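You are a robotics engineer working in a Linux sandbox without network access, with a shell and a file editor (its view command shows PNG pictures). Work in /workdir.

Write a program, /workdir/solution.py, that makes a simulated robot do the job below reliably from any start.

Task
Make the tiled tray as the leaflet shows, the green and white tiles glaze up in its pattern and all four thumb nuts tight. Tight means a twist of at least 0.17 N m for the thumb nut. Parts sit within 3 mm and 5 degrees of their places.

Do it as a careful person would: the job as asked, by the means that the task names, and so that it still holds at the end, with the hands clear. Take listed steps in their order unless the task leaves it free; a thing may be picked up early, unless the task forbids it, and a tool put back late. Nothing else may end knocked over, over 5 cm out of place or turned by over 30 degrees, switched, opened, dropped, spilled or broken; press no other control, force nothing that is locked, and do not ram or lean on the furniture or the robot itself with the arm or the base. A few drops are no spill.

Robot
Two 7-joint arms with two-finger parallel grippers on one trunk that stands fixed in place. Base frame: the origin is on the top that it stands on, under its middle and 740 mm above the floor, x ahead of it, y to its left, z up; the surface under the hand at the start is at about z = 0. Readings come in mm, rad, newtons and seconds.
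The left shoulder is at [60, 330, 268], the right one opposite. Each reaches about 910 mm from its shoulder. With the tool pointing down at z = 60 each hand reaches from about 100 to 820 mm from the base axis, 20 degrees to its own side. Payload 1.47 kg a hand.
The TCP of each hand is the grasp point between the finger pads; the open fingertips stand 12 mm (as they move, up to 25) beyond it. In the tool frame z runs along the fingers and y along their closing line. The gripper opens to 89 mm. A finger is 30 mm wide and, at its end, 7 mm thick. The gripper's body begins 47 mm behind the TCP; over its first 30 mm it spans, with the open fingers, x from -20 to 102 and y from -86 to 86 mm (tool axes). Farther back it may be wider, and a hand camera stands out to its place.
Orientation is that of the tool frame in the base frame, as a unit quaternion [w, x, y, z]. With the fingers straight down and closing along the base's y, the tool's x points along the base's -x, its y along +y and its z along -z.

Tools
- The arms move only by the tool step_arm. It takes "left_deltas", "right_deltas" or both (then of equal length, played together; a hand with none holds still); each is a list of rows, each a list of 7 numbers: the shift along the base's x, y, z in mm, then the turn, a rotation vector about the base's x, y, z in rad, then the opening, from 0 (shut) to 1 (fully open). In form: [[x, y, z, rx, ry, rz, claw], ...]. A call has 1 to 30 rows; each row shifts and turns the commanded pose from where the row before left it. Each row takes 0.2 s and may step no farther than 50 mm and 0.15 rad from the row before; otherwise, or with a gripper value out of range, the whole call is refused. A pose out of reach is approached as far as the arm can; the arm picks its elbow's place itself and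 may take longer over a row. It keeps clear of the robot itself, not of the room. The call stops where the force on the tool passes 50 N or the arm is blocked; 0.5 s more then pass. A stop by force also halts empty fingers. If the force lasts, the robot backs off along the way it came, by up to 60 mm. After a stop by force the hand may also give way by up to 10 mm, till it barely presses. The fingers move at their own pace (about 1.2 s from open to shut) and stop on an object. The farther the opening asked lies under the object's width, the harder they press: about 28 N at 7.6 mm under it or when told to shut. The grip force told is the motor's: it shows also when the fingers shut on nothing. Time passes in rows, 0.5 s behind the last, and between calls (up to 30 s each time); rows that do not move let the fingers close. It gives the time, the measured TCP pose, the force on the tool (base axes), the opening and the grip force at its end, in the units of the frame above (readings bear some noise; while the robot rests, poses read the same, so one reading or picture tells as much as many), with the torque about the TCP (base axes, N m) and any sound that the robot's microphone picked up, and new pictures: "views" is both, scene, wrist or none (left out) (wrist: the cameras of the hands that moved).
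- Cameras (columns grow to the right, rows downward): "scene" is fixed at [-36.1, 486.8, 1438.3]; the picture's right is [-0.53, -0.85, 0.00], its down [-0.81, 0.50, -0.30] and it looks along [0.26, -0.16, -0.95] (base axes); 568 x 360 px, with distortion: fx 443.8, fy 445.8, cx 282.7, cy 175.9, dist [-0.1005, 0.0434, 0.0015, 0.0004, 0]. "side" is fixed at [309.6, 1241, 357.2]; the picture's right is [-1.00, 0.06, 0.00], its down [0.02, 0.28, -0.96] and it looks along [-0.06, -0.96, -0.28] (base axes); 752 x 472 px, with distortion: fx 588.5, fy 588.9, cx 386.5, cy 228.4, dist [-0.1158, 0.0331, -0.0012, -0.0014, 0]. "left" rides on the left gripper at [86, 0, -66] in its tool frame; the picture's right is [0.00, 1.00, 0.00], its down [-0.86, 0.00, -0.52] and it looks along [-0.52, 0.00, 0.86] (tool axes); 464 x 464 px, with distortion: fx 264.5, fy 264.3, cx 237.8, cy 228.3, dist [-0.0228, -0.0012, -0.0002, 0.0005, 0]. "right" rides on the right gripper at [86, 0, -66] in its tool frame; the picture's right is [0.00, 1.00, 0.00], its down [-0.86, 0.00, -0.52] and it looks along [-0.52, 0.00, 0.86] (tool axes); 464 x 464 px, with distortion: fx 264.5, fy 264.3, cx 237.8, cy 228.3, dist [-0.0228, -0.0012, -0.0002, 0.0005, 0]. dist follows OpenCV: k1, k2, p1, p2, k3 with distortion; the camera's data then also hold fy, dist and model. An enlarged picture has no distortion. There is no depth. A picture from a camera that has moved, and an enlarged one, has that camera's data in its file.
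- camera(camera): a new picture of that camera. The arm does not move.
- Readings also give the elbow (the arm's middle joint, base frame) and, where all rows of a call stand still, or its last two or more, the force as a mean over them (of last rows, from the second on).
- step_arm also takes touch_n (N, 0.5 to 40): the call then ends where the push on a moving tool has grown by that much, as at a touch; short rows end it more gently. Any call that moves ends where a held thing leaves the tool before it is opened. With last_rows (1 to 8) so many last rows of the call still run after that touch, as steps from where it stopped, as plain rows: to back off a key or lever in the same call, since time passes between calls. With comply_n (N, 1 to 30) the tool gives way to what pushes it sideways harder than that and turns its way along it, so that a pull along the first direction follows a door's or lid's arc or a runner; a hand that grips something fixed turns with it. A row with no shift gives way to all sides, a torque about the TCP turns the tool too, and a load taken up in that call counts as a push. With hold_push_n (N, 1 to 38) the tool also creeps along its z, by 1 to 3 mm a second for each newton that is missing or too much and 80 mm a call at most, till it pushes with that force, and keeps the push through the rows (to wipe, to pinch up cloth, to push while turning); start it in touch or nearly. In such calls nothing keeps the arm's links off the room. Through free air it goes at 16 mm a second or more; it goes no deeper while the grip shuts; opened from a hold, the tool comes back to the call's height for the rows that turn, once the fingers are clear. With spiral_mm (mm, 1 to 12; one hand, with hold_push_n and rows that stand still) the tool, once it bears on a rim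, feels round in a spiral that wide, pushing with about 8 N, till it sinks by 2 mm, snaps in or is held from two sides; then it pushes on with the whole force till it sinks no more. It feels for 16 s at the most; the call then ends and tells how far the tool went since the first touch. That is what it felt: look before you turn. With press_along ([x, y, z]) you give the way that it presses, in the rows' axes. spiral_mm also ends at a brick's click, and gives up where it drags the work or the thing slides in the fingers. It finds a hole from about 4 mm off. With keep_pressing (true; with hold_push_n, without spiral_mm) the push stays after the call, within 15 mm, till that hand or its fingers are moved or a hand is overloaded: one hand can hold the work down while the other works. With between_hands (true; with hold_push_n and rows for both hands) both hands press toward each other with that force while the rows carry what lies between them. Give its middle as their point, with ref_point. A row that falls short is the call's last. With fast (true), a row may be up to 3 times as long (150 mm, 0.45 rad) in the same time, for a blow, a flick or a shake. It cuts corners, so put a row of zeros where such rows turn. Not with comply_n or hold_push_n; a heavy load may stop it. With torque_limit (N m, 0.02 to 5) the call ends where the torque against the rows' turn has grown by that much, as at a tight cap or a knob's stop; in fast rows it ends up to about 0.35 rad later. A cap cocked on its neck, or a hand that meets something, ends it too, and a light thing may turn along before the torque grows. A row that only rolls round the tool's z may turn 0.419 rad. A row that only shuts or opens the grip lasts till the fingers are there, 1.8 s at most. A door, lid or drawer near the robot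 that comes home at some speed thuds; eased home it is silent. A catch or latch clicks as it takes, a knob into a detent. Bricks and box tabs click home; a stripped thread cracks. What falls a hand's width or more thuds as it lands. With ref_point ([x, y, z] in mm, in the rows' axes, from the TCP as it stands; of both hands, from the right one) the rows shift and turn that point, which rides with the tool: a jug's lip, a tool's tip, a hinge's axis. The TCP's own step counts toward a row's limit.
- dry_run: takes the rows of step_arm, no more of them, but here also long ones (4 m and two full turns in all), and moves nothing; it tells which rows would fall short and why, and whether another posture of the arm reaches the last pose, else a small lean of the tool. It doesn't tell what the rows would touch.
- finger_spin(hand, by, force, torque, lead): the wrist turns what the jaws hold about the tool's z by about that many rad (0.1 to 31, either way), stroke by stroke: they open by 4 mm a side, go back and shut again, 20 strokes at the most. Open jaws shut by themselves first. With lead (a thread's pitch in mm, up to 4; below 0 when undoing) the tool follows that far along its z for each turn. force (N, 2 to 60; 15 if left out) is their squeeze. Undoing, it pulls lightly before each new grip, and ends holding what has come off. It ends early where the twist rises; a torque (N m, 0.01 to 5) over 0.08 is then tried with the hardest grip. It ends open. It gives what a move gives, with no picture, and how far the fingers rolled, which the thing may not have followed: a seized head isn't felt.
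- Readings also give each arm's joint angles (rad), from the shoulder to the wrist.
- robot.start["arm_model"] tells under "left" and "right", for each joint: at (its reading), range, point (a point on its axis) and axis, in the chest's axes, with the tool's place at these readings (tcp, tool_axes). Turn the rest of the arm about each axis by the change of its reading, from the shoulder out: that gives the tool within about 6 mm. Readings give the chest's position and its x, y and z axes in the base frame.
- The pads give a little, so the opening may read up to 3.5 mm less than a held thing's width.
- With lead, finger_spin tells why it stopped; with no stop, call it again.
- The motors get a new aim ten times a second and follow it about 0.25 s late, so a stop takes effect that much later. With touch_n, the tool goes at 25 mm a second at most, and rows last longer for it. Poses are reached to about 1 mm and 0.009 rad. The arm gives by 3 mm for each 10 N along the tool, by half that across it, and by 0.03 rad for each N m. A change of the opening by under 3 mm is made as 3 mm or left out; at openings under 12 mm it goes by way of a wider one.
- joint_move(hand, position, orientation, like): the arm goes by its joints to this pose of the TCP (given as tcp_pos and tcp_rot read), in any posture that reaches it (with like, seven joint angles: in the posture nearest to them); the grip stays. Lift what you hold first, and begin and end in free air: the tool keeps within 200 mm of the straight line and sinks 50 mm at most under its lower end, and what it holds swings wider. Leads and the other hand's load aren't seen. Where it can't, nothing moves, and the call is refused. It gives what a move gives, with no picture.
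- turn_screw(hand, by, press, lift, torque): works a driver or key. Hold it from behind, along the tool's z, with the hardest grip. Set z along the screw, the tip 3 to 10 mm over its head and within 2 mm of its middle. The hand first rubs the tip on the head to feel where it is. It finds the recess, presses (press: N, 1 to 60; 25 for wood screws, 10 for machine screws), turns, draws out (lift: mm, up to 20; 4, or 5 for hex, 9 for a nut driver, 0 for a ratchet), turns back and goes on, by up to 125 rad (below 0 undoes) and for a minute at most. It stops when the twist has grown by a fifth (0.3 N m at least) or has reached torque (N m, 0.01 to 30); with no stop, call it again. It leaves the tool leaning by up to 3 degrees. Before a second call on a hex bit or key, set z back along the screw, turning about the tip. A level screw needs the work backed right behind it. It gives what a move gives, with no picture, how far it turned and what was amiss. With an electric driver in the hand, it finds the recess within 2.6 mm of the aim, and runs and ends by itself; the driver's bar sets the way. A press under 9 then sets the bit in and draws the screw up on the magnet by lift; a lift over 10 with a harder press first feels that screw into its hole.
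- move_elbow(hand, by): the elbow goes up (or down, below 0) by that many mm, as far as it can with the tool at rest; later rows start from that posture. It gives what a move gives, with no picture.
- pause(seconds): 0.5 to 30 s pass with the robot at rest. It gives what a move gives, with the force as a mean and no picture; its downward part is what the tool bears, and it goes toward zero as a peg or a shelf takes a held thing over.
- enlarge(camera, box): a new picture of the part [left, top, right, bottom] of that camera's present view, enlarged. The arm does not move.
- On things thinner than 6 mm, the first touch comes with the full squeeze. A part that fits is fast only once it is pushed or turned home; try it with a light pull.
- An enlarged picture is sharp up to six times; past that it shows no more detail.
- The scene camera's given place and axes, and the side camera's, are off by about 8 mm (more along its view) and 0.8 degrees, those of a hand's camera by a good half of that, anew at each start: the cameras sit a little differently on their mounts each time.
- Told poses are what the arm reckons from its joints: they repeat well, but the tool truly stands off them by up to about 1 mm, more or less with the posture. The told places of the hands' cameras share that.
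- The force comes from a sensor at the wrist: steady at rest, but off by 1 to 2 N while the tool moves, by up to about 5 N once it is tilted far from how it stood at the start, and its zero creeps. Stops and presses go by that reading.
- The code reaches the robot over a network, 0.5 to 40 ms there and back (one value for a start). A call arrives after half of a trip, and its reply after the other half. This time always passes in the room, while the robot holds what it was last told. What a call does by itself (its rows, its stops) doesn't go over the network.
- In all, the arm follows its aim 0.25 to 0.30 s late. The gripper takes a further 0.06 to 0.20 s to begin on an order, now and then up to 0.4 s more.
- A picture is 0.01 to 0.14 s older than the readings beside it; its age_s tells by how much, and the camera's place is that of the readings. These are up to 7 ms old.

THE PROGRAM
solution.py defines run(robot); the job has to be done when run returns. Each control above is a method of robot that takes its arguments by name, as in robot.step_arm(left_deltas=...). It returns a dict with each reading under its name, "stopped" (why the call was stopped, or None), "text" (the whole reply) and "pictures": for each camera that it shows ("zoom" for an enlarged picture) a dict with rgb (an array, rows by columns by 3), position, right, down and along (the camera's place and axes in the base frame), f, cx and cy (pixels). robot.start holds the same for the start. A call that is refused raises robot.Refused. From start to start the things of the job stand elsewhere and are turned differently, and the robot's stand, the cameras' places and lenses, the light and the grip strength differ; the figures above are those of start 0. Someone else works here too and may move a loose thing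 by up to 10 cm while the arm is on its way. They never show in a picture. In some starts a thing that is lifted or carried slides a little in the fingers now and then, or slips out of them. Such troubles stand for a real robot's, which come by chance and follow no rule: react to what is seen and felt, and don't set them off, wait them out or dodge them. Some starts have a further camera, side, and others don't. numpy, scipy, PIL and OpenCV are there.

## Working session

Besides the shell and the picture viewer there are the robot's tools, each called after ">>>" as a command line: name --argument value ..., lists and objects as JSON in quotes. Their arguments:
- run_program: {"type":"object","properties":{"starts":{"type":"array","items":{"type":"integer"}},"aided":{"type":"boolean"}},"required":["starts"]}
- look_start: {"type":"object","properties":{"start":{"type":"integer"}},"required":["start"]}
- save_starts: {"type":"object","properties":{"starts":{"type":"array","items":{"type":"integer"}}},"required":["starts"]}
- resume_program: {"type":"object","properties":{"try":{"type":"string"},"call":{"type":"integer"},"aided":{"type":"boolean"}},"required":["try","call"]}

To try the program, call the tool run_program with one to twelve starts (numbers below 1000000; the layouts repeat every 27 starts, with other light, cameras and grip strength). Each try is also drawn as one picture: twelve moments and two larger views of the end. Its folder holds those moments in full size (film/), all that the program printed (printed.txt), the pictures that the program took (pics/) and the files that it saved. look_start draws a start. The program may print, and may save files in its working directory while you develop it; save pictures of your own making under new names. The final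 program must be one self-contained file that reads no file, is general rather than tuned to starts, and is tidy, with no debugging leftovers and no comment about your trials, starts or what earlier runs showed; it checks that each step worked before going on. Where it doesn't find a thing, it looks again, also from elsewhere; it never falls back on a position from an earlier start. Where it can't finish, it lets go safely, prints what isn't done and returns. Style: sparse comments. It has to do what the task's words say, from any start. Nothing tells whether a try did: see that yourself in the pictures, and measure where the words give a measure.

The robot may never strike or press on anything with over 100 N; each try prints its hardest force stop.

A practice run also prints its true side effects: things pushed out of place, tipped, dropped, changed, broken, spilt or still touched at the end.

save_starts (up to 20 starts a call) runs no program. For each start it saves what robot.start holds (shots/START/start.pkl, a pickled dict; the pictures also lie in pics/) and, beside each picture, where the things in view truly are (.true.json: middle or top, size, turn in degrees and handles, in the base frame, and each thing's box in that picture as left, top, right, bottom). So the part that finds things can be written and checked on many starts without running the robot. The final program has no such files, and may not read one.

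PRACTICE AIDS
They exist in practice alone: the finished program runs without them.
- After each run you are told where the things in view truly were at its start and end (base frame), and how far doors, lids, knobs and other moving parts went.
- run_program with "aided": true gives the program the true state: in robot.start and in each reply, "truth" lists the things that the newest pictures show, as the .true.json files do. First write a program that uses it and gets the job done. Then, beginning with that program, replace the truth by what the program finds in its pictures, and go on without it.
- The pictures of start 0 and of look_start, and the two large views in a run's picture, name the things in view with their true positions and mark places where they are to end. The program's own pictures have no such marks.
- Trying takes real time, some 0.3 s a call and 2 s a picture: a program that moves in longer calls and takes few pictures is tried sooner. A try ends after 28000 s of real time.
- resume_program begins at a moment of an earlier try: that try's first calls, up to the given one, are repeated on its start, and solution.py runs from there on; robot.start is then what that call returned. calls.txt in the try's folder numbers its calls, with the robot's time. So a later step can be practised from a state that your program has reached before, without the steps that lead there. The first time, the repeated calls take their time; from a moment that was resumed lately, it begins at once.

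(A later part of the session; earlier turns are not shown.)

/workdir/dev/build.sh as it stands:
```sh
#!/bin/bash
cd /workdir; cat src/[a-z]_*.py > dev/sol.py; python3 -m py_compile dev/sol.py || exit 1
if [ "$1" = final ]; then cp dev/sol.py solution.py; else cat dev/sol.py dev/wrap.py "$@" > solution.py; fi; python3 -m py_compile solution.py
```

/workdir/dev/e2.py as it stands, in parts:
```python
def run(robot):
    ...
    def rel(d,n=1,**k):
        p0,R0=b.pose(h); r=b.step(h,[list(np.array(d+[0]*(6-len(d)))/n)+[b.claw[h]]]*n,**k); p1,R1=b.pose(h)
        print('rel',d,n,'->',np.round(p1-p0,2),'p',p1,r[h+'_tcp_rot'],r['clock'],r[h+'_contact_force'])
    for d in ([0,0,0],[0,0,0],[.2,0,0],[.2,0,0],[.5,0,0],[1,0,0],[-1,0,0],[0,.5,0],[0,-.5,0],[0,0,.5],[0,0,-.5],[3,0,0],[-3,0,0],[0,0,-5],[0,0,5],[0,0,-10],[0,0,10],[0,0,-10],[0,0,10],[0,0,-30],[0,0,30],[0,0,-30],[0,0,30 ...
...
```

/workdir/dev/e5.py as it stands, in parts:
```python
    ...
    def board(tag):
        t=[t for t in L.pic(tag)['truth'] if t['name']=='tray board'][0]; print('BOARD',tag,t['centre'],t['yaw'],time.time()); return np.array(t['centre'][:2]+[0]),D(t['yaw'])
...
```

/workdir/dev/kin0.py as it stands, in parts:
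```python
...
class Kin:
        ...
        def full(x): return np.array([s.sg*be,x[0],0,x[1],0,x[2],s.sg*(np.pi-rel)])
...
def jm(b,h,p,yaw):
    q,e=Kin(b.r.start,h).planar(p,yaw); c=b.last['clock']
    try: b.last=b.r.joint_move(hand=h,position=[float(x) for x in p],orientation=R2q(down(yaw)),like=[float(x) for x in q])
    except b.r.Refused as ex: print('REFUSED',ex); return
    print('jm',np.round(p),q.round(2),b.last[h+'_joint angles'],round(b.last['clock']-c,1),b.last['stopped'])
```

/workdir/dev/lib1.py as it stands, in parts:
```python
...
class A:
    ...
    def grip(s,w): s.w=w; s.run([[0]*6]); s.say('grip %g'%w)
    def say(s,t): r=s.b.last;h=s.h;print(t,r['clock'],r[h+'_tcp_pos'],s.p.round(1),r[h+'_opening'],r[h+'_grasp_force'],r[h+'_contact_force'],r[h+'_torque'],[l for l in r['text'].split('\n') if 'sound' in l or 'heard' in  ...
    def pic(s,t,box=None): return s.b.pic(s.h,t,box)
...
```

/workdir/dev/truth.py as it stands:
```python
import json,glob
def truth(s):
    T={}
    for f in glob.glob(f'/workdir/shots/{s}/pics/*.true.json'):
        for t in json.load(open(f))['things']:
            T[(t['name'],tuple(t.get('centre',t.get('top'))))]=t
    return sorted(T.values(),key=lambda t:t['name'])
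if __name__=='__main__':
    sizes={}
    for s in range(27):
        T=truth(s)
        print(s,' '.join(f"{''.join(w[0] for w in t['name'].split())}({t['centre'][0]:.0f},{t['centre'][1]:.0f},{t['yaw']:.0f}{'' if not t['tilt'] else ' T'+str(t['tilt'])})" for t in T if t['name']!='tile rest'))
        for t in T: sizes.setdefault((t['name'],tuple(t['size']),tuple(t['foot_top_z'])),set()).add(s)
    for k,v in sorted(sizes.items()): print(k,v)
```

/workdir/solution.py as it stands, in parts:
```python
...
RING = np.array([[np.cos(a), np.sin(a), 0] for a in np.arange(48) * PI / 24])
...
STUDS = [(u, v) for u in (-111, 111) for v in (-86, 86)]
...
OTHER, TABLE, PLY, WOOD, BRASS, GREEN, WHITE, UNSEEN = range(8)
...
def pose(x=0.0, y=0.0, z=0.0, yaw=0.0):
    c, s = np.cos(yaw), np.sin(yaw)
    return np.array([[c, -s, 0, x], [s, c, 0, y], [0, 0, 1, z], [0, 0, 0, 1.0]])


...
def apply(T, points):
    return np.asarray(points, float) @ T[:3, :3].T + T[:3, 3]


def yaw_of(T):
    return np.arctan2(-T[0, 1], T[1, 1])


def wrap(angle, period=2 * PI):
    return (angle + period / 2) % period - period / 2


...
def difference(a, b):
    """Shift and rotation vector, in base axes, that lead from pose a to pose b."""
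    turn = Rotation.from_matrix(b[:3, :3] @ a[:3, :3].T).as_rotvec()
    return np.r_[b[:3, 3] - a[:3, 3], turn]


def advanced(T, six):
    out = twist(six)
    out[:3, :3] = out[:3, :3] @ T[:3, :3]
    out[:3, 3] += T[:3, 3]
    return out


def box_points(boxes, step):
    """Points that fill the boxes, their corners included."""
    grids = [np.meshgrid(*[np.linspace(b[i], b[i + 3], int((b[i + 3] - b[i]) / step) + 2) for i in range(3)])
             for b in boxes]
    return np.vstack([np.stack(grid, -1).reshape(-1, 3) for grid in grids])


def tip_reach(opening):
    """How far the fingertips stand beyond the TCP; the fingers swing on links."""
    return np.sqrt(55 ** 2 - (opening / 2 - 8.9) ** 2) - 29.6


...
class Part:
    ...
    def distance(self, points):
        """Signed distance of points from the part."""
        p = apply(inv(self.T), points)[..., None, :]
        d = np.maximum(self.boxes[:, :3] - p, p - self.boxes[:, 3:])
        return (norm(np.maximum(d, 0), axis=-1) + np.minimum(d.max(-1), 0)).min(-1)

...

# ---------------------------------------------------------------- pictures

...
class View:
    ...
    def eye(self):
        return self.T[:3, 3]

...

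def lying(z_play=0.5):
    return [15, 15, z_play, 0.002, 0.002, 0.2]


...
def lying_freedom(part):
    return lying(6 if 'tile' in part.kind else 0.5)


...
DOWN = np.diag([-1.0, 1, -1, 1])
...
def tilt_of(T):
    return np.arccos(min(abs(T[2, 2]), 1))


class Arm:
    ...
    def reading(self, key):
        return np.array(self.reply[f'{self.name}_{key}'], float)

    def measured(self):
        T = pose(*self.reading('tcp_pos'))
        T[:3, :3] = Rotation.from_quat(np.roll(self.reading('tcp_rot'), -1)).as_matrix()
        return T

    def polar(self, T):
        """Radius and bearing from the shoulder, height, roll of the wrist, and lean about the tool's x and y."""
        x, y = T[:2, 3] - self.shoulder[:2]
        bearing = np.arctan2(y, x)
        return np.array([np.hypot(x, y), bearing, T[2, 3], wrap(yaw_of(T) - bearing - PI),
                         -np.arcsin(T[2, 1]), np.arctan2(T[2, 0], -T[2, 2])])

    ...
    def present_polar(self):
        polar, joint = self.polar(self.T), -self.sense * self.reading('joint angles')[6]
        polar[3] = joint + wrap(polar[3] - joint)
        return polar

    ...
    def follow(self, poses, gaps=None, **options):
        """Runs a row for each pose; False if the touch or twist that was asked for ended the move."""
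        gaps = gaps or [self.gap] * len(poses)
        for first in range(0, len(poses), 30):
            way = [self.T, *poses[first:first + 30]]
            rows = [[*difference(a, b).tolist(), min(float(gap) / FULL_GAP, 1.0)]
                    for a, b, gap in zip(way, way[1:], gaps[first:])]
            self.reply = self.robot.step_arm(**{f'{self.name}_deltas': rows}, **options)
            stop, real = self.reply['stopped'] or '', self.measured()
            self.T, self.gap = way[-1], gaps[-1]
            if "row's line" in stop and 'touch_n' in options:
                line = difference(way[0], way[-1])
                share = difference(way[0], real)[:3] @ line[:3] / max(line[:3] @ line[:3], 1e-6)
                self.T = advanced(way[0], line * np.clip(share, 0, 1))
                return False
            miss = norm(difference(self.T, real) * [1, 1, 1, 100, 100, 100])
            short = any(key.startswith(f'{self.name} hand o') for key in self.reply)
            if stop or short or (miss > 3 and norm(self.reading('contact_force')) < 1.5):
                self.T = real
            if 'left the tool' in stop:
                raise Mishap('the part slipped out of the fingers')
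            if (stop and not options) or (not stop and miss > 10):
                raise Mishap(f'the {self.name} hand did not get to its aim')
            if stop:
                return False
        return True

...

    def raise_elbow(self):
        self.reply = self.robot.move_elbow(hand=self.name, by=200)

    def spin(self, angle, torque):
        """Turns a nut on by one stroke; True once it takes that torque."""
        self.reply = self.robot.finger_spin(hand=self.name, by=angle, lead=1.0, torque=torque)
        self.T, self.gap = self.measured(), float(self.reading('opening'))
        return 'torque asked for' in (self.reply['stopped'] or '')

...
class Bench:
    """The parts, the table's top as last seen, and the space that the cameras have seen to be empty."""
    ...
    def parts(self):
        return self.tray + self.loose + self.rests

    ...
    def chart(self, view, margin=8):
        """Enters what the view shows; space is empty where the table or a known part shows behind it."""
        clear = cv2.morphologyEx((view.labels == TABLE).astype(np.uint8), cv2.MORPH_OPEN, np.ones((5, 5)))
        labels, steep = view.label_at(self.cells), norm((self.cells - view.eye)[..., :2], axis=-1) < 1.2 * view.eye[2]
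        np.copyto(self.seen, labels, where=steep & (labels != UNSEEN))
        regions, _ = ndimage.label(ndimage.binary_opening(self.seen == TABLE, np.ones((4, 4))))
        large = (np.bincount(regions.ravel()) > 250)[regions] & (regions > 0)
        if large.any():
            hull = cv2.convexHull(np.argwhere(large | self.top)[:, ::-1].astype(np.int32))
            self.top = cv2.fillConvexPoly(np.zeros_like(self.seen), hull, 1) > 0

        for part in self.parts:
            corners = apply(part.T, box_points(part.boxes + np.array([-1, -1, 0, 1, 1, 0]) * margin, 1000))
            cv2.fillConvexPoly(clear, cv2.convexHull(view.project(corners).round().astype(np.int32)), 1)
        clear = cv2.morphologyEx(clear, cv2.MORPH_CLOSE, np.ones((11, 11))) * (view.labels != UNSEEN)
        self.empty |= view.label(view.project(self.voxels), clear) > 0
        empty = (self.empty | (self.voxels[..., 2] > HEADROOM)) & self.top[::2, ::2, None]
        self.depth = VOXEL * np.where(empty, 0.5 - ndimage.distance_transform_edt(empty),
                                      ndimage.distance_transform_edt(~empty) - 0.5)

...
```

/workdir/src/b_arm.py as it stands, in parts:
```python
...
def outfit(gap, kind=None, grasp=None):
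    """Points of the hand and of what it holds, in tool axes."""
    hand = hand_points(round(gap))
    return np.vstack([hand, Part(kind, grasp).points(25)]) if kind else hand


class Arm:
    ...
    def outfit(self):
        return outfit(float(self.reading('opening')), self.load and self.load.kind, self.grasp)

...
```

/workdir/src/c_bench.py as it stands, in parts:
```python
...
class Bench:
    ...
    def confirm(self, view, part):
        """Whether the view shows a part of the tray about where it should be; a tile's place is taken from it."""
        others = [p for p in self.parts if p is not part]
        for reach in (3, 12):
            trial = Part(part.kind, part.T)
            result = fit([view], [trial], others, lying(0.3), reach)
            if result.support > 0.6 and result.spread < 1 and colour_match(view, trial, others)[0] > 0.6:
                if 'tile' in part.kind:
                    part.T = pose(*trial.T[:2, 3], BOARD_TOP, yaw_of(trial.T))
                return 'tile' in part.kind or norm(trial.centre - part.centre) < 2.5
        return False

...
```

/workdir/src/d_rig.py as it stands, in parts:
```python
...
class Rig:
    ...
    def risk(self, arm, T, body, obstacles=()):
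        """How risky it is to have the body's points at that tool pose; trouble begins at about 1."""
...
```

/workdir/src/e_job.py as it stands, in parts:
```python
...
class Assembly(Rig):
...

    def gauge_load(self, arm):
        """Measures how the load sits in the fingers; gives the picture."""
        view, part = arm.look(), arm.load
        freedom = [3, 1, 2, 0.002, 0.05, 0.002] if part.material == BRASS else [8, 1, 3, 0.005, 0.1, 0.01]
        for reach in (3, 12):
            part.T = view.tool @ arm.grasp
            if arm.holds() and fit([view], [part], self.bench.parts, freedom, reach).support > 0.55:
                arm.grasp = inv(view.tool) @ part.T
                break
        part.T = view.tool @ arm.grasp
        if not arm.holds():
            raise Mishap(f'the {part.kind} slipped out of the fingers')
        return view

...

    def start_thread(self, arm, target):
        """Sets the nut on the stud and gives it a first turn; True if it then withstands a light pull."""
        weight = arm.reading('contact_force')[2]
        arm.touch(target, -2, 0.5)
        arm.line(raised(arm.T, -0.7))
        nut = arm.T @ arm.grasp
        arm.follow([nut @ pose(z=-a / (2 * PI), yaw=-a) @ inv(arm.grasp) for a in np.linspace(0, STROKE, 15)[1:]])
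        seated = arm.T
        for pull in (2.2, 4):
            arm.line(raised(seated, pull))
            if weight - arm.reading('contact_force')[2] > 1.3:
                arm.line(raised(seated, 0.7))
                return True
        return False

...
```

```bash
cd /workdir && cat > dev/wrap.py <<'E'


import pickle, traceback, sys, os
np.set_printoptions(precision=1, suppress=True, linewidth=220)
DEV = dict(skip_tighten=False, steps=None, out='out.txt')
class Spy:
    def __init__(s, robot):
        s.r, s.start, s.Refused, s.rec, s.clock, s.truth, s.snaps = robot, robot.start, robot.Refused, [], 0, None, {}
    def __getattr__(s, name):
        def call(**k):
            try: r = getattr(s.r, name)(**k)
            except s.Refused as e:
                s.rec.append((name, k, str(e))); P('REFUSED', name, str(e)[:300]); raise
            s.rec.append((name, k, r)); s.clock = r.get('clock', s.clock)
            if name == 'camera': s.truth = r.get('truth')
            st = r.get('stopped')
            if st and 'as much as was asked' not in st: P('STOP', name, st[:160])
            for key in r:
                if ' hand ' in key or (key == 'sound' and r[key]): P('KEY', key, r[key])
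            return r
        return call
DEPTH = [0]
def P(*a): print('%4d %4.0f' % (len(SPY.rec), SPY.clock), ' ' * DEPTH[0], *a, file=OUT, flush=True)
def fT(T):
    e = np.degrees([yaw_of(T), tilt_of(T)])
    return '(%.1f,%.1f,%.1f|%.1f%s)' % (*T[:3, 3], e[0], ' t%.1f' % e[1] if e[1] > .3 else '')
def F(a):
    if isinstance(a, Arm): return a.name[0].upper()
    if isinstance(a, Part): return ''.join(w[0] for w in a.kind.split()) + fT(a.T)
    if isinstance(a, Step): return 'S%d' % STEPS.index(a)
    if isinstance(a, Grip): return 'G(%.0f t%.0f g%.0f)' % (a.pose[0, 3], np.degrees(tilt_of(a.pose)), a.gap)
    if isinstance(a, View): return 'view'
    if isinstance(a, np.ndarray) and a.shape == (4, 4): return fT(a)
    if isinstance(a, (list, tuple)): return '[' + ' '.join(F(x) for x in (a if len(a) < 5 else a[-1:])) + ']'
    if isinstance(a, float): return '%.2f' % a
    return str(a)[:40]
def trace(cls, name, before=True, after=False, extra=None):
    f = getattr(cls, name)
    def g(self, *a, **k):
        if before: P(name, *map(F, a), *[F(v) for v in k.values()])
        DEPTH[0] += 1; del FITS[:]
        try: r = f(self, *a, **k)
        except Mishap as e:
            if not getattr(e, 'told', 0): P('MISHAP', e); e.told = 1; MISHAPS.append('%d:%s' % (len(SPY.rec), e))
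            raise
        finally: DEPTH[0] -= 1
        if after: P(name, *([] if before else map(F, a[:2])), '->', F(r), extra(self, *a) if extra else '')
        return r
    setattr(cls, name, g)
FITS, MISHAPS = [], []
_fit = fit
def fit(*a):
    r = _fit(*a); FITS.append('%.2f/%.2f/%.2f' % r[:3]); return r
_fm = fit_mount
def fit_mount(*a):
    E, s = _fm(*a); P('mount', difference(np.eye(4), E) * [1, 1, 1, 1000, 1000, 1000], '%.2f' % s, F(a[1]), err(a[1])); return E, s
def err(p):
    T = [t for t in SPY.truth or [] if t['name'].endswith(p.kind)]
    if not T: return ''
    t = min(T, key=lambda t: norm(t['centre'] - p.centre)); d = p.centre - t['centre']
    return 'err%s%s%s' % (d[:2] if p.kind == 'board' else d, '' if 'nut' in p.kind else '%.1f' % wrap(np.degrees(yaw_of(p.T)) - t['yaw'], 180), ' TILT%d' % t['tilt'] if t['tilt'] else '')
_look = Arm.look
def look(arm):
    v = _look(arm); b = JOB.bench
    SPY.snaps[len(SPY.rec)] = dict(name=arm.name, error=arm.error, mount=arm.mount, opening=float(arm.reading('opening')), table=arm.table,
        load=arm.load and (arm.load.kind, arm.load.T), tray=[(p.kind, p.T) for p in b.tray], loose=[(p.kind, p.T) for p in b.loose + b.rests])
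    return v
Arm.look = look
_init = Assembly.__init__
def init(self, robot):
    global JOB
    _init(self, robot); JOB = self
Assembly.__init__ = init
_refresh = Bench.refresh
def refresh(b, view):
    old = list(b.loose); r = _refresh(b, view)
    for p in old:
        if p not in b.loose: P('- gone', F(p), err(p))
    for p in b.loose:
        if p not in old: P('+ new', F(p), err(p))
    return r
Bench.refresh = refresh
_route = Rig.route
def route(j, arm, T):
    r = _route(j, arm, T); b = arm.outfit(); k = [j.risk(arm, t, b) for t in r[::-2]]; p = arm.polar(T)
    P('go', F(arm), fT(T), 'r%.0f roll%.1f rows%d risk %.2f max %.2f q3 %.2f' % (p[0], p[3], len(r), k[0], max(k), arm.reading('joint angles')[2])); return r
Rig.route = route
def hand(a, *_): return 'F%s dev%s open%.1f' % (a.reading('contact_force'), difference(a.T, a.measured())[[0, 1, 2, 5]] * [1, 1, 1, 1000], a.reading('opening'))
for n in 'pick set_aside move_aside drag put_in tighten inspect relocate_tray calibrate find_board free_hands'.split(): trace(Assembly, n)
trace(Arm, 'touch', False, True, hand); trace(Arm, 'spin', False, True, hand)
trace(Arm, 'raise_elbow', False, True, lambda a: a.reading('joint angles'))
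trace(Assembly, 'gauge_load', False, True, lambda j, a: '%s grasp%s %s' % (FITS, fT(DOWN @ a.grasp), err(a.load)))
trace(Assembly, 'start_thread', False, True, lambda j, a, *_: hand(a))
trace(Bench, 'track', False, True, lambda b, *_: '%s %s %s' % (FITS, F(b.board), err(b.board)))
trace(Bench, 'confirm', False, True, lambda b, v, p: '%s rel%s %s' % (FITS, fT(inv(b.board.T) @ p.T), err(p)))
trace(Bench, 'forget')
_tighten = Assembly.tighten
def tighten(j, step, *a):
    if DEV['skip_tighten'] and STEPS.index(step) not in DEV.get('but', ()): j.tight.add(step)
    else: return _tighten(j, step, *a)
Assembly.tighten = tighten
_run = run
def run(robot):
    global SPY, OUT
    SPY, OUT, t = Spy(robot), open(DEV['out'], 'w'), time.time()
    if DEV['steps']: del STEPS[DEV['steps']:]
    try: _run(SPY)
    except Exception:
        P(traceback.format_exc()); print(traceback.format_exc()[-500:])
    finally:
        if DEV['out'] == 'out.txt': pickle.dump((SPY.start, SPY.rec, SPY.snaps), open('rec.pkl', 'wb'))
        print('sim %.0f real %.0f cpu %.0f placed %d tight %d' % (SPY.clock, time.time() - t, time.process_time(), len(JOB.bench.placed), len(JOB.tight)), str(MISHAPS)[:400])
E
cat > dev/replay.py <<'E'
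import sys,pickle,time
sys.path.insert(0,'/workdir'); time.sleep=lambda t:None
import solution as S
class End(BaseException): pass
class Robot:
    class Refused(Exception): pass
    def __init__(s,d,upto=10**9): s.start,s.rec,_=pickle.load(open(d+'/rec.pkl','rb')); s.i=0; s.upto=upto
    def __getattr__(s,name):
        def call(**k):
            if s.i>=min(len(s.rec),s.upto) or s.rec[s.i][0]!=name or set(k)!=set(s.rec[s.i][1]): print('replay ends at',s.i,'of',len(s.rec),name); raise End
            r=s.rec[s.i][2]; s.i+=1
            if isinstance(r,str): raise s.Refused(r)
            return r
        return call
def replay(d,upto=10**9):
    S.DEV['out']='/tmp/replay.txt'
    try: S.run(Robot(d,upto))
    except End: pass
    return S.JOB
if __name__=='__main__': replay(sys.argv[1],*map(int,sys.argv[2:]))
E
echo "DEV.update(skip_tighten=True, but=(10,))" > dev/quick.py; dev/build.sh dev/quick.py; pip list 2>/dev/null | grep -i -E "flake|lint|mujoco|numba"
```

```text
(no output)
```

>>> run_program --starts '[13,4]' --aided true

```text
start 13: the program crashed; ended at 0 s after 0 calls; force stops 0; side effects: none; picture: runs/012_start13/film.png
truly, at the start (base frame, mm): tray board middle [357.0, -133.0, 19.0], turned 104.0 degrees; long rail middle [199.0, -352.0, 10.0], turned 88.0 degrees; short rail middle [514.0, -534.0, 10.0], turned 90.0 degrees; long rail middle [241.0, -453.0, 10.0], turned -91.0 degrees; short rail middle [391.0, -637.0, 10.0], turned 55.0 degrees; white tile middle [428.0, 162.0, 17.0], turned 2.0 degrees; white tile middle [229.0, 247.0, 17.0], turned 4.0 degrees; green tile middle [240.0, 83.0, 17.0], turned 4.0 degrees; green tile middle [235.0, 165.0, 17.0], turned 4.0 degrees; green tile middle [431.0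, 80.0, 17.0], turned 2.0 degrees; green tile middle [425.0, 244.0, 17.0], turned 2.0 degrees; thumb nut middle [519.0, -157.0, 8.0], turned -63.0 degrees; thumb nut middle [511.0, -234.0, 8.0], turned 109.0 degrees; thumb nut middle [152.0, -337.0, 8.0], turned 116.0 degrees; thumb nut middle [423.0, -345.0, 8.0], turned -17.0 degrees; leaflet middle [668.0, -146.0, 133.0], turned -88.0 degrees
truly, at the end (base frame, mm): tray board middle [357.0, -133.0, 19.0], turned 104.0 degrees; long rail middle [199.0, -352.0, 10.0], turned 88.0 degrees; short rail middle [514.0, -534.0, 10.0], turned 90.0 degrees; long rail middle [241.0, -453.0, 10.0], turned -91.0 degrees; short rail middle [391.0, -637.0, 10.0], turned 55.0 degrees; white tile middle [428.0, 162.0, 17.0], turned 2.0 degrees; white tile middle [229.0, 247.0, 17.0], turned 4.0 degrees; green tile middle [240.0, 83.0, 17.0], turned 4.0 degrees; green tile middle [235.0, 165.0, 17.0], turned 4.0 degrees; green tile middle [431.0, 80.0, 17.0], turned 2.0 degrees; green tile middle [425.0, 244.0, 17.0], turned 2.0 degrees; thumb nut middle [519.0, -157.0, 8.0], turned -63.0 degrees; thumb nut middle [511.0, -234.0, 8.0], turned 109.0 degrees; thumb nut middle [152.0, -337.0, 8.0], turned 116.0 degrees; thumb nut middle [423.0, -345.0, 8.0], turned -17.0 degrees; leaflet middle [668.0, -146.0, 133.0], turned -88.0 degrees
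Traceback (most recent call last):
  File "solution.py", line 622, in <module>
    class Bench:
  File "solution.py", line 732, in Bench
    def track(self, view, freedom=lying(2), least=0.7):
                                  ~~~~~^^^
TypeError: Bench.lying() missing 1 required positional argument: 'kind'

start 4: the program crashed; ended at 0 s after 0 calls; force stops 0; side effects: none; picture: runs/012_start4/film.png
truly, at the start (base frame, mm): tray board middle [285.0, 187.0, 19.0], turned -76.0 degrees; long rail middle [241.0, -120.0, 10.0], turned -92.0 degrees; short rail middle [325.0, -96.0, 10.0], turned -89.0 degrees; long rail middle [287.0, -100.0, 10.0], turned -90.0 degrees; short rail middle [386.0, -123.0, 10.0], turned -87.0 degrees; white tile middle [424.0, 508.0, 17.0], turned 11.0 degrees; white tile middle [256.0, 583.0, 17.0], turned 8.0 degrees; green tile middle [279.0, 421.0, 17.0], turned 8.0 degrees; green tile middle [268.0, 502.0, 17.0], turned 8.0 degrees; green tile middle [439.0, 427.0, 17.0], turned 11.0 degrees; green tile middle [408.0, 588.0, 17.0], turned 11.0 degrees; thumb nut middle [169.0, -30.0, 8.0], turned -165.0 degrees; thumb nut middle [460.0, -166.0, 8.0], turned -15.0 degrees; thumb nut middle [530.0, -71.0, 8.0], turned -8.0 degrees; thumb nut middle [478.0, 48.0, 8.0], turned -54.0 degrees; tile rest middle [424.0, 508.0, 6.0], turned -79.0 degrees
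truly, at the end (base frame, mm): tray board middle [285.0, 187.0, 19.0], turned -76.0 degrees; long rail middle [241.0, -120.0, 10.0], turned -92.0 degrees; short rail middle [325.0, -96.0, 10.0], turned -89.0 degrees; long rail middle [287.0, -100.0, 10.0], turned -90.0 degrees; short rail middle [386.0, -123.0, 10.0], turned -87.0 degrees; white tile middle [424.0, 508.0, 17.0], turned 11.0 degrees; white tile middle [256.0, 583.0, 17.0], turned 8.0 degrees; green tile middle [279.0, 421.0, 17.0], turned 8.0 degrees; green tile middle [268.0, 502.0, 17.0], turned 8.0 degrees; green tile middle [439.0, 427.0, 17.0], turned 11.0 degrees; green tile middle [408.0, 588.0, 17.0], turned 11.0 degrees; thumb nut middle [169.0, -30.0, 8.0], turned -165.0 degrees; thumb nut middle [460.0, -166.0, 8.0], turned -15.0 degrees; thumb nut middle [530.0, -71.0, 8.0], turned -8.0 degrees; thumb nut middle [478.0, 48.0, 8.0], turned -54.0 degrees; tile rest middle [424.0, 508.0, 6.0], turned -79.0 degrees
Traceback (most recent call last):
  File "solution.py", line 622, in <module>
    class Bench:
  File "solution.py", line 732, in Bench
    def track(self, view, freedom=lying(2), least=0.7):
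                                  ~~~~~^^^
TypeError: Bench.lying() missing 1 required positional argument: 'kind'
```

```bash
cd /workdir && sed -i 's/def lying(z_play/def flat(z_play/; s/return lying(6/return flat(6/; s/lying(2)/flat(2)/; s/lying(0.3)/flat(0.3)/' src/*.py && cat > dev/fake.py <<'E'
import sys,pickle,time,os
os.environ['OMP_NUM_THREADS']=os.environ['OPENBLAS_NUM_THREADS']='1'
sys.path.insert(0,'/workdir'); time.sleep=lambda t:None
import solution as S
from solution import *
from truth import truth
cv2.setNumThreads(1)
COL={PLY:(205,172,105),WOOD:(150,98,58),BRASS:(160,115,30),GREEN:(30,85,28),WHITE:(205,205,205),TABLE:(180,135,135)}
class Robot:
    class Refused(Exception): pass
    def __init__(s,n,slips=()):
        s.start=pickle.load(open(f'/workdir/shots/{n}/start.pkl','rb')); s.clock=0; s.parts=[]; s.leaf=None; s.slips=set(slips); s.carries=0
        for t in truth(n):
            T=pose(*t['centre'][:2],t['foot_top_z'][0],np.radians(t['yaw']))
            if t['name']=='leaflet': s.leaf=apply(T,[[-210,-96,0],[210,-96,0],[210,45,265],[-210,45,265]])
            elif t['name']!='tile rest': s.parts.append(Part(t['name'].replace('tray ',''),T))
        s.board=[p for p in s.parts if p.kind=='board'][0]
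        b=Bench(); b.chart(View(s.start['pictures']['scene'])); s.top=b.cells[b.top]*[1,1,0]
        s.A={h:Arm(s,h) for h in('left','right')}
        for a in s.A.values(): a.open=88.8; a.F=0
    def reply(s,stop=None):
        r=dict(stopped=stop,clock=s.clock)
        for h,a in s.A.items():
            r.update({h+'_tcp_pos':a.T[:3,3].copy(),h+'_tcp_rot':np.roll(Rotation.from_matrix(a.T[:3,:3]).as_quat(),1),h+'_opening':a.open,h+'_grasp_force':20 if a.load else 0,h+'_contact_force':[0,0,a.F],h+'_torque':[0,0,0],h+'_joint angles':[0]*6+[-a.sense*a.polar(a.T)[3]]})
        return r
    def onstud(s,p): return p.material==BRASS and p.T[2,3]<36.5 and min(norm(apply(s.board.T,[u,v,0])[:2]-p.T[:2,3]) for u,v in STUDS)<2
    def floor(s,p): return 35.8 if s.onstud(p) else 10 if s.board.distance(p.centre*[1,1,0])<=0 else 0
    def move_elbow(s,**k): return s.reply()
    def step_arm(s,left_deltas=None,right_deltas=None,touch_n=None,**k):
        a=s.A['left' if left_deltas else 'right']; rows=left_deltas or right_deltas; s.clock+=.5
        for r in rows:
            if len(rows)>30 or norm(r[:3])>50 or norm(r[3:6])>(.419 if norm(r[:2])<.1 else .15) or not 0<=r[6]<=1: raise s.Refused(str(r))
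        for r in rows:
            s.clock+=.2; T=advanced(a.T,r[:6]); g=r[6]*88.8; a.F=0; p=a.load
            tip=apply(T,[0,a.open/2+3,tip_reach(a.open)]); under=[q for q in s.parts if q.distance(tip)<0 and q is not p]
            if touch_n and r[2]<0 and (under or p and (T@a.grasp)[2,3]<s.floor(Part(p.kind,T@a.grasp))): return s.reply("as much as was asked row's line")
            for q in under:
                for o in s.parts if q is s.board else [q]:
                    if o is q or abs(o.T[2,3]-10)<.5: o.T=pose(*r[:2])@o.T
            a.T=T
            if p and (getattr(p,'fix',0) or s.onstud(p)):
                if not getattr(p,'fix',0): p.fix=1; p.T[2,3]=35.7
                p.T[2,3]=max(30,p.T[2,3]+.9*r[5]/6.28); a.F=-3*max((T@a.grasp)[2,3]-p.T[2,3],0)
            elif p: p.T=T@a.grasp
            slip=False
            if p and norm(r[:2])>5: s.carries+=1; slip=s.carries in s.slips
            if p and (g>p.size[1] or slip):
                a.load=None
                if not getattr(p,'fix',0): p.T=pose(*p.T[:2,3],s.floor(p),yaw_of(p.T))
                if slip: a.open=g; return s.reply('left the tool')
            if not a.load:
                was,a.open=a.open,g
                for q in s.parts:
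                    if q is not s.board and g<q.size[1]<was and q.distance(apply(T,[0,0,21]))<0: a.load,a.grasp,a.open=q,inv(T)@q.T,q.size[1]-.4
        return s.reply()
    def finger_spin(s,hand,by,**k):
        a=s.A[hand]; a.load=None; a.open=32; s.clock+=8; p=min((p for p in s.parts if p.material==BRASS),key=lambda p:norm(p.centre-a.T[:3,3]))
        a.T=a.T@pose(yaw=by); p.T[2,3]=max(30,p.T[2,3]-by/6.28); return s.reply('torque asked for' if p.T[2,3]<=30 else None)
    def camera(s,camera):
        pic=dict(s.start['pictures'][camera])
        if camera!='scene':
            a=s.A[camera]; C=a.T@a.mount; pic.update(position=C[:3,3],right=C[:3,0],down=C[:3,1],along=C[:3,2],dist=np.zeros(5)); im=np.full((928,928,3),90,np.uint8)
            def poly(P,c):
                q=(P-C[:3,3])@C[:3,:3]; q=q[q[:,2]>8]
                if len(q)>2: cv2.fillConvexPoly(im,cv2.convexHull(((q[:,:2]/q[:,2:]*[pic['f'],pic['fy']]+[pic['cx'],pic['cy']])*16-4).astype(np.int32)),tuple(map(int,c)),8,3)
            poly(s.top,COL[TABLE])
            for p in sorted(s.parts,key=lambda p:p.T[2,3]+p.size[2]+(p.kind=='short rail')*.5):
                if p.material==BRASS:
                    poly(apply(p.T,np.r_[RING*10.5+[0,0,4.5],RING*10.5+[0,0,15.5]]),COL[BRASS]); poly(apply(p.T,RING*3.1+[0,0,16]),(50,35,10))
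                else:
                    for b in p.body: poly(apply(p.T,box_points([b],1000)),COL[p.material])
            if s.leaf is not None: poly(s.leaf,COL[WHITE])
            pic['rgb']=cv2.resize(im,(464,464),interpolation=cv2.INTER_AREA)
        return dict(pictures={camera:pic},truth=[dict(name=p.kind,centre=p.centre,yaw=np.degrees(yaw_of(p.T)),tilt=0) for p in s.parts])
if __name__=='__main__':
    n=int(sys.argv[1]); S.DEV['out']=f'/tmp/fake{n}.txt'; print(n,end=' '); S.run(Robot(n,map(int,sys.argv[2:])))
E
dev/build.sh dev/quick.py; time python3 dev/fake.py 13; head -70 /tmp/fake13.txt | cut -c1-170
```

```text
13 sim 2178 real 210 cpu 211 placed 14 tight 4 ['215:the green tile is not at the height that was expected', '394:the white tile is not at the height that was expected', '441:the green tile is no longer where it was', '599:the green tile is not at the height that was expected', '953:the thumb nut is no longer where it was', '966:the thumb nut is no longer where it was', '980:the thumb nut is no longer where it was', '993:the thumb nut is no lo
   5    3  find_board
   5    3   go R (374.2,-100.0,290.0|180.0) r389 roll-0.6 rows23 risk 0.04 max 1.17 q3 0.00
   5    3   go L (399.9,330.0,330.0|105.5) r340 roll-1.3 rows14 risk 0.02 max 0.09 q3 0.00
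   8   11   track view [0.20] -> True ['1.00/1.00/0.30'] b(357.3,-132.8,0.0|-76.0) err[0.3 0.2]-0.0
   9   11  calibrate R
   9   11   go R (328.9,-201.4,290.0|67.5) r298 roll-2.4 rows17 risk 0.06 max 0.06 q3 0.00
  11   15   go R (328.9,-64.3,290.0|-67.5) r378 roll1.2 rows29 risk 0.01 max 0.05 q3 0.00
  13   21   go R (288.8,-104.4,290.0|-22.5) r321 roll2.0 rows6 risk 0.04 max 0.04 q3 0.00
  15   23   go R (338.7,-125.1,170.0|-22.5) r346 roll2.1 rows3 risk 0.13 max 0.13 q3 0.00
  17   24   mount [-0.3 -0.5  1.  -0.3  1.2 -2.7] 1.00 b(357.0,-133.0,0.0|-75.8) err[ 0. -0.]0.2
  17   24   + new tn(518.6,-156.7,0.0|-180.0) err[-0.4  0.3  0. ]
  17   24   + new tn(510.8,-233.5,0.0|-180.0) err[-0.2  0.5  0. ]
  17   24   + new tn(423.3,-344.4,-0.0|153.4) err[ 0.3  0.6 -0. ]
  17   24   + new gt(428.0,74.4,17.1|2.1) err[-3.  -5.6  5.1]0.1
  17   24   + new sr(200.8,-321.8,0.2|88.2) err[-190.2  315.2    0.2]33.2
  17   24   + new tn(153.0,-336.9,0.0|90.0) err[1.  0.1 0. ]
  17   24   - gone tn(518.4,-156.3,0.0|-180.0) err[-0.6  0.7  0. ]
  17   24   - gone tn(510.4,-233.1,0.0|-180.0) err[-0.6  0.9  0. ]
  17   24   + new tn(518.1,-156.3,0.0|168.7) err[-0.9  0.7  0. ]
  17   24   + new tn(510.4,-233.1,0.0|153.4) err[-0.6  0.9  0. ]
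  18   24  calibrate L
  18   24   go L (285.5,-152.9,290.0|15.5) r533 roll-1.7 rows15 risk 0.05 max 0.05 q3 0.00
  18   24   go R (340.5,-522.0,330.0|-139.9) r340 roll1.3 rows19 risk 0.02 max 0.10 q3 0.00
  21   32   go L (320.5,-197.6,290.0|60.5) r588 roll-1.0 rows6 risk 0.07 max 0.07 q3 0.00
  23   33   go L (337.2,-61.5,290.0|-74.5) r480 roll2.8 rows29 risk 0.66 max 0.66 q3 0.00
  25   40   go L (372.9,-120.6,170.0|-142.0) r549 roll1.6 rows9 risk 1.36 max 1.56 q3 0.00
  27   42   mount [-0.5  0.   1.2  1.1  1.   2.1] 1.00 b(356.9,-133.0,0.0|-76.1) err[-0.1  0. ]-0.1
  27   42   + new gt(240.1,80.1,15.9|4.0) err[ 0.1 -2.9  3.9]0.0
  27   42   - gone gt(426.1,77.2,17.8|2.2) err[-4.9 -2.8  5.8]0.2
  27   42   + new gt(429.1,74.4,16.4|1.8) err[-1.9 -5.6  4.4]-0.2
  27   42   - gone tn(422.2,-343.2,0.0|153.4) err[-0.8  1.8  0. ]
  27   42   - gone tn(153.0,-336.9,0.0|90.0) err[1.  0.1 0. ]
  27   42   + new tn(153.4,-334.6,-0.0|39.8) err[ 1.4  2.4 -0. ]
  27   42   + new tn(422.4,-344.3,0.0|90.0) err[-0.6  0.7  0. ]
  28   42  go R (620.9,-53.1,290.0|-27.4) r626 roll2.2 rows16 risk 1.15 max 1.15 q3 0.00
  28   42  go L (399.9,330.0,330.0|-105.5) r340 roll1.3 rows15 risk 0.02 max 1.21 q3 0.00
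  31   49  go R (500.9,96.9,290.0|-27.4) r614 roll1.9 rows5 risk 0.66 max 1.14 q3 0.00
  31   49  go L (309.9,330.0,330.0|-105.5) r250 roll1.3 rows2 risk 0.08 max 0.08 q3 0.00
  34   52  + new wt(427.9,161.4,13.9|2.2) err[-0.1 -0.6  1.9]0.2
  34   52  go R (642.2,-203.2,290.0|-49.9) r596 roll2.1 rows8 risk 1.11 max 1.12 q3 0.00
  36   54  + new sr(514.8,-533.2,0.2|90.2) err[0.8 0.8 0.2]0.2
  36   54  go L (293.6,259.0,290.0|-173.0) r244 roll0.4 rows9 risk 0.19 max 0.19 q3 0.00
  38   56  + new wt(230.9,247.3,16.0|3.9) err[1.9 0.3 4. ]-0.1
  38   56  + new gt(236.9,166.6,16.6|3.9) err[1.9 1.6 4.6]-0.1
  38   56  go L (456.5,175.4,290.0|119.5) r426 roll-0.7 rows12 risk 0.00 max 0.89 q3 0.00
  40   59  + new gt(425.8,242.5,15.7|-178.1) err[ 0.8 -1.5  3.7]-0.1
  40   59  go R (414.1,-574.1,290.0|-117.4) r430 roll1.7 rows12 risk 1.04 max 1.09 q3 0.00
  42   62  + new sr(391.2,-636.6,0.3|55.1) err[0.2 0.4 0.3]0.1
  42   62  go R (303.9,-456.3,290.0|175.1) r275 roll0.4 rows9 risk 0.00 max 1.03 q3 0.00
  44   64  - gone sr(200.0,-324.7,0.3|88.0) err[-191.   312.3    0.3]33.0
  44   64  + new lr(199.2,-352.3,0.2|88.2) err[ 0.2 -0.3  0.2]0.2
  44   64  + new lr(241.3,-453.0,0.2|89.2) err[0.3 0.  0.2]0.2
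  44   64  put_in S0
  44   64   pick R lr(241.3,-453.0,0.2|89.2) G(-25 t0 g36) 0
  44   64    go R (240.9,-478.0,101.6|89.2) r234 roll-0.9 rows14 risk 0.06 max 0.18 q3 0.00
  46   68    - gone tn(422.4,-344.9,0.1|90.0) err[-0.6  0.1  0.1]
  46   68    + new tn(421.4,-345.8,0.0|45.0) err[-1.6 -0.8  0. ]
  48   70    touch (240.7,-478.1,31.4|89.2) 0 -> -0.00 F[0. 0. 0.] dev[0. 0. 0. 0.] open36.0
  50   72   go R (267.2,-129.5,76.4|-76.1) r288 roll1.0 rows25 risk 0.01 max 0.02 q3 0.00
  52   78   gauge_load R -> view ['1.00/0.65/0.13'] grasp(25.1,0.0,-31.7|-0.0) err[ 0.  -0.1 -0.3]0.2
  52   78   track view -> False ['1.00/0.14/2.73', '1.00/0.14/2.73'] b(356.9,-133.0,0.0|-76.1) err[-0.1  0. ]-0.1
  52   78   relocate_tray [R]
  52   78    go R (312.8,-73.3,290.0|-53.6) r360 roll1.4 rows8 risk 0.68 max 0.68 q3 0.00
  52   78    go L (399.9,330.0,330.0|140.8) r340 roll-0.7 rows6 risk 0.00 max 0.00 q3 0.00
  55   81    track view [0.20] -> True ['0.99/0.71/0.35'] b(356.8,-132.8,0.0|-75.9) err[-0.2  0.2]0.1
  55   81   go R (267.0,-129.5,76.6|-75.8) r288 roll1.0 rows8 risk 0.01 max 0.02 q3 0.00
  57   84   gauge_load R -> view ['1.00/0.65/0.13'] grasp(25.1,0.0,-31.7|-0.0) err[ 0.  -0.1 -0.3]0.2
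  57   84   track view -> False ['1.00/0.14/2.74', '1.00/0.14/2.74'] b(356.8,-132.8,0.0|-75.9) err[-0.2  0.2]0.1
  59   90   touch (267.0,-129.5,41.6|-75.8) 2.50 -> -0.18 F[0. 0. 0.] dev[ 0.  0.  0. -0.] open17.6
  60   90   gauge_load R -> view ['1.00/0.65/0.13'] grasp(25.1,0.0,-31.7|-0.0) err[ 0.  -0.1 -0.3]0.1
real	3m31.299s
user	3m25.029s
sys	0m6.183s
```

```bash
cd /workdir && grep -n -B7 -A3 "MISHAP" /tmp/fake13.txt | sed -n '1,11p;25,48p' | cut -c1-170; grep "track view" /tmp/fake13.txt | grep False | cut -c1-90 | head -20;  grep "confirm" /tmp/fake13.txt | grep False | cut -c1-150 | head -8
```

```text
310- 212  363   track view -> True ['1.00/0.72/0.14'] b(357.1,-133.0,0.0|-76.1) err[ 0.1 -0. ]-0.1
311- 212  363   confirm view wt(387.3,-152.6,11.0|-166.0) -> False ['0.50/1.00/0.44', '0.50/1.00/0.44'] rel(26.3,24.6,11.0|-89.9) err[ 0.7 -0.9  1. ]-0.1
312- 212  363   - gone tn(518.0,-156.4,0.0|180.0) err[-1.   0.6  0. ]
313- 212  363   + new tn(517.8,-157.4,0.0|-180.0) err[-1.2 -0.4  0. ]
314- 212  363  drag gt(388.8,-73.0,10.0|103.8) [5.5 1.5]
315- 212  363   go L (388.8,-73.0,69.3|103.8) r520 roll-0.4 rows13 risk 0.07 max 0.07 q3 0.00
316- 215  371   touch (388.8,-73.0,44.4|103.8) 4 -> -4.00 F[0. 0. 0.] dev[ 0.  0.  0. -0.] open18.0
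317: 215  371   MISHAP the green tile is not at the height that was expected
318- 215  371  free_hands
319- 216  372  inspect
320- 216  372   go L (337.5,-137.8,170.0|13.8) r544 roll-1.9 rows14 risk 0.04 max 0.10 q3 0.00
836- 439  826   confirm view gt(394.4,-71.6,10.0|103.8) -> False ['0.57/0.84/0.37', '0.57/0.84/0.37'] rel(-50.7,50.9,10.0|179.9) err[-22.4  -6.    0. ]-0.2
837- 439  826   - gone tn(518.1,-156.4,0.0|180.0) err[-0.9  0.6  0. ]
838- 439  826   + new tn(517.8,-157.4,0.0|-180.0) err[-1.2 -0.4  0. ]
839- 439  826  put_in S6
840- 439  826   pick L gt(319.1,251.7,1.1|91.9) G(0 t0 g67) 0
841- 439  826    go L (319.1,251.7,96.2|91.9) r271 roll-1.2 rows12 risk 0.02 max 1.26 q3 0.00
842- 441  829    - gone gt(319.1,251.7,1.1|91.9) err[ 84.1  86.7 -10.9]87.9
843: 441  829    MISHAP the green tile is no longer where it was
844- 441  829  free_hands
845- 441  829  inspect
846- 441  829   go L (337.0,-133.7,170.0|1.9) r540 roll-2.1 rows15 risk 0.05 max 1.35 q3 0.00
--
1217- 596 1120   confirm view gt(394.3,-71.6,10.0|103.8) -> False ['0.57/0.67/0.36', '0.57/0.67/0.36'] rel(-50.7,50.9,10.0|179.9) err[-22.4  -5.9   0. ]-0.2
1218- 596 1120   confirm view gt(314.3,-65.3,10.0|-166.2) -> False ['1.00/0.30/15.00', '1.00/0.30/15.00'] rel(-76.0,-25.3,10.0|-90.1) err[2.3 0.8 0. ]-0.3
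1219- 596 1120   - gone tn(518.0,-156.4,0.0|180.0) err[-1.   0.6  0. ]
1220- 596 1120   + new tn(517.8,-157.4,0.0|-180.0) err[-1.2 -0.4  0. ]
1221- 596 1120  drag gt(394.3,-202.0,10.0|-166.1) [5.7 1.3]
1222- 596 1120   go L (394.3,-202.0,69.3|103.9) r628 roll-0.3 rows16 risk 0.39 max 0.39 q3 0.00
1223- 599 1128   touch (394.3,-202.0,44.4|103.9) 4 -> -4.00 F[0. 0. 0.] dev[0. 0. 0. 0.] open18.0
1224: 599 1128   MISHAP the green tile is not at the height that was expected
1225- 599 1128  free_hands
1226- 600 1129  inspect
1227- 600 1129   go L (337.5,-137.9,170.0|13.9) r544 roll-1.9 rows17 risk 0.05 max 0.52 q3 0.00
--
  52   78   track view -> False ['1.00/0.14/2.73', '1.00/0.14/2.73'] b(356.9,-133.0,0.0|-7
  57   84   track view -> False ['1.00/0.14/2.74', '1.00/0.14/2.74'] b(356.8,-132.8,0.0|-7
  60   90   track view -> False ['1.00/0.08/15.00', '1.00/0.08/15.00'] b(356.8,-132.8,0.0|
  86  129   track view -> False ['1.00/0.06/15.00', '1.00/0.06/15.00'] b(356.9,-133.2,0.0|
  90  135   track view -> False ['1.00/0.07/1.33', '1.00/0.07/1.33'] b(357.0,-132.7,0.0|-7
  93  142   track view -> False ['0.94/0.04/15.00', '0.94/0.04/15.00'] b(357.0,-132.7,0.0|
 168  273   track view -> False ['0.51/0.07/1.47', '0.51/0.07/1.50'] b(356.8,-133.1,0.0|-7
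 283  503   track view -> False ['1.00/0.05/2.10', '1.00/0.05/2.10'] b(357.7,-133.1,0.0|-7
 460  867   track view -> False ['1.00/0.07/3.13', '1.00/0.07/3.13'] b(356.2,-132.9,0.0|-7
 639 1220   track view -> False ['0.58/0.13/15.00', '0.58/0.13/15.00'] b(357.2,-133.0,0.0|
 643 1229   track view -> False ['0.57/0.13/15.00', '0.57/0.13/15.00'] b(357.1,-132.8,0.0|
 646 1235   track view -> False ['1.00/0.07/15.00', '1.00/0.07/15.00'] b(357.1,-132.8,0.0|
 732 1381   track view -> False ['0.56/0.09/15.00', '0.56/0.09/15.00'] b(357.1,-132.6,0.0|
 736 1388   track view -> False ['0.57/0.09/15.00', '0.57/0.09/15.00'] b(356.9,-132.6,0.0|
 928 1795   track view -> False ['0.92/0.11/1.32', '0.92/0.11/1.32'] b(356.9,-132.3,0.0|-7
 932 1800   track view -> False ['0.92/0.11/1.28', '0.92/0.11/1.28'] b(357.0,-132.5,0.0|-7
 113  173   confirm view lr(276.5,-166.0,9.8|-76.2) -> False ['0.00/0.98/2.99', '1.00/1.00/0.34'] rel(0.0,-86.2,9.8|-0.0) err[  3.3 -12.1  -0.2]-0.1
 113  173   confirm view lr(443.9,-124.8,9.8|-76.2) -> False ['0.38/0.88/0.75', '1.00/0.90/0.42'] rel(0.0,86.2,9.8|-0.0) err[  3.3 -13.2  -0.2]-0.2
 116  183   confirm view lr(275.7,-163.9,9.8|-75.8) -> False ['0.00/0.98/14.81', '1.00/0.97/0.33'] rel(0.0,-86.2,9.8|-0.0) err[  2.5 -10.   -0.2]0.2
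 116  183   confirm view lr(442.8,-121.7,9.8|-75.8) -> False ['0.09/0.97/0.95', '1.00/0.95/0.36'] rel(0.0,86.2,9.8|-0.0) err[  2.3 -10.2  -0.2]0.1
 152  243   confirm view wt(387.1,-152.4,11.0|-165.7) -> False ['0.50/0.82/0.42', '0.50/0.82/0.42'] rel(26.3,24.6,11.0|-89.9) err[ 0.5 -0.8  1. ]0.2
 154  243   confirm view wt(387.1,-152.5,11.0|-165.7) -> False ['0.50/0.82/0.42', '0.50/0.82/0.42'] rel(26.3,24.6,11.0|-89.9) err[ 0.5 -0.8  1. ]0.2
 157  252   confirm view wt(387.3,-152.6,11.0|-166.0) -> False ['0.50/1.00/0.44', '0.50/1.00/0.44'] rel(26.3,24.6,11.0|-89.9) err[ 0.7 -1.   1. ]-0.1
 178  287   confirm view wt(387.3,-152.6,11.0|-166.0) -> False ['0.50/1.00/0.43', '0.50/1.00/0.43'] rel(26.3,24.6,11.0|-89.9) err[ 0.7 -1.   1. ]-0.1
```

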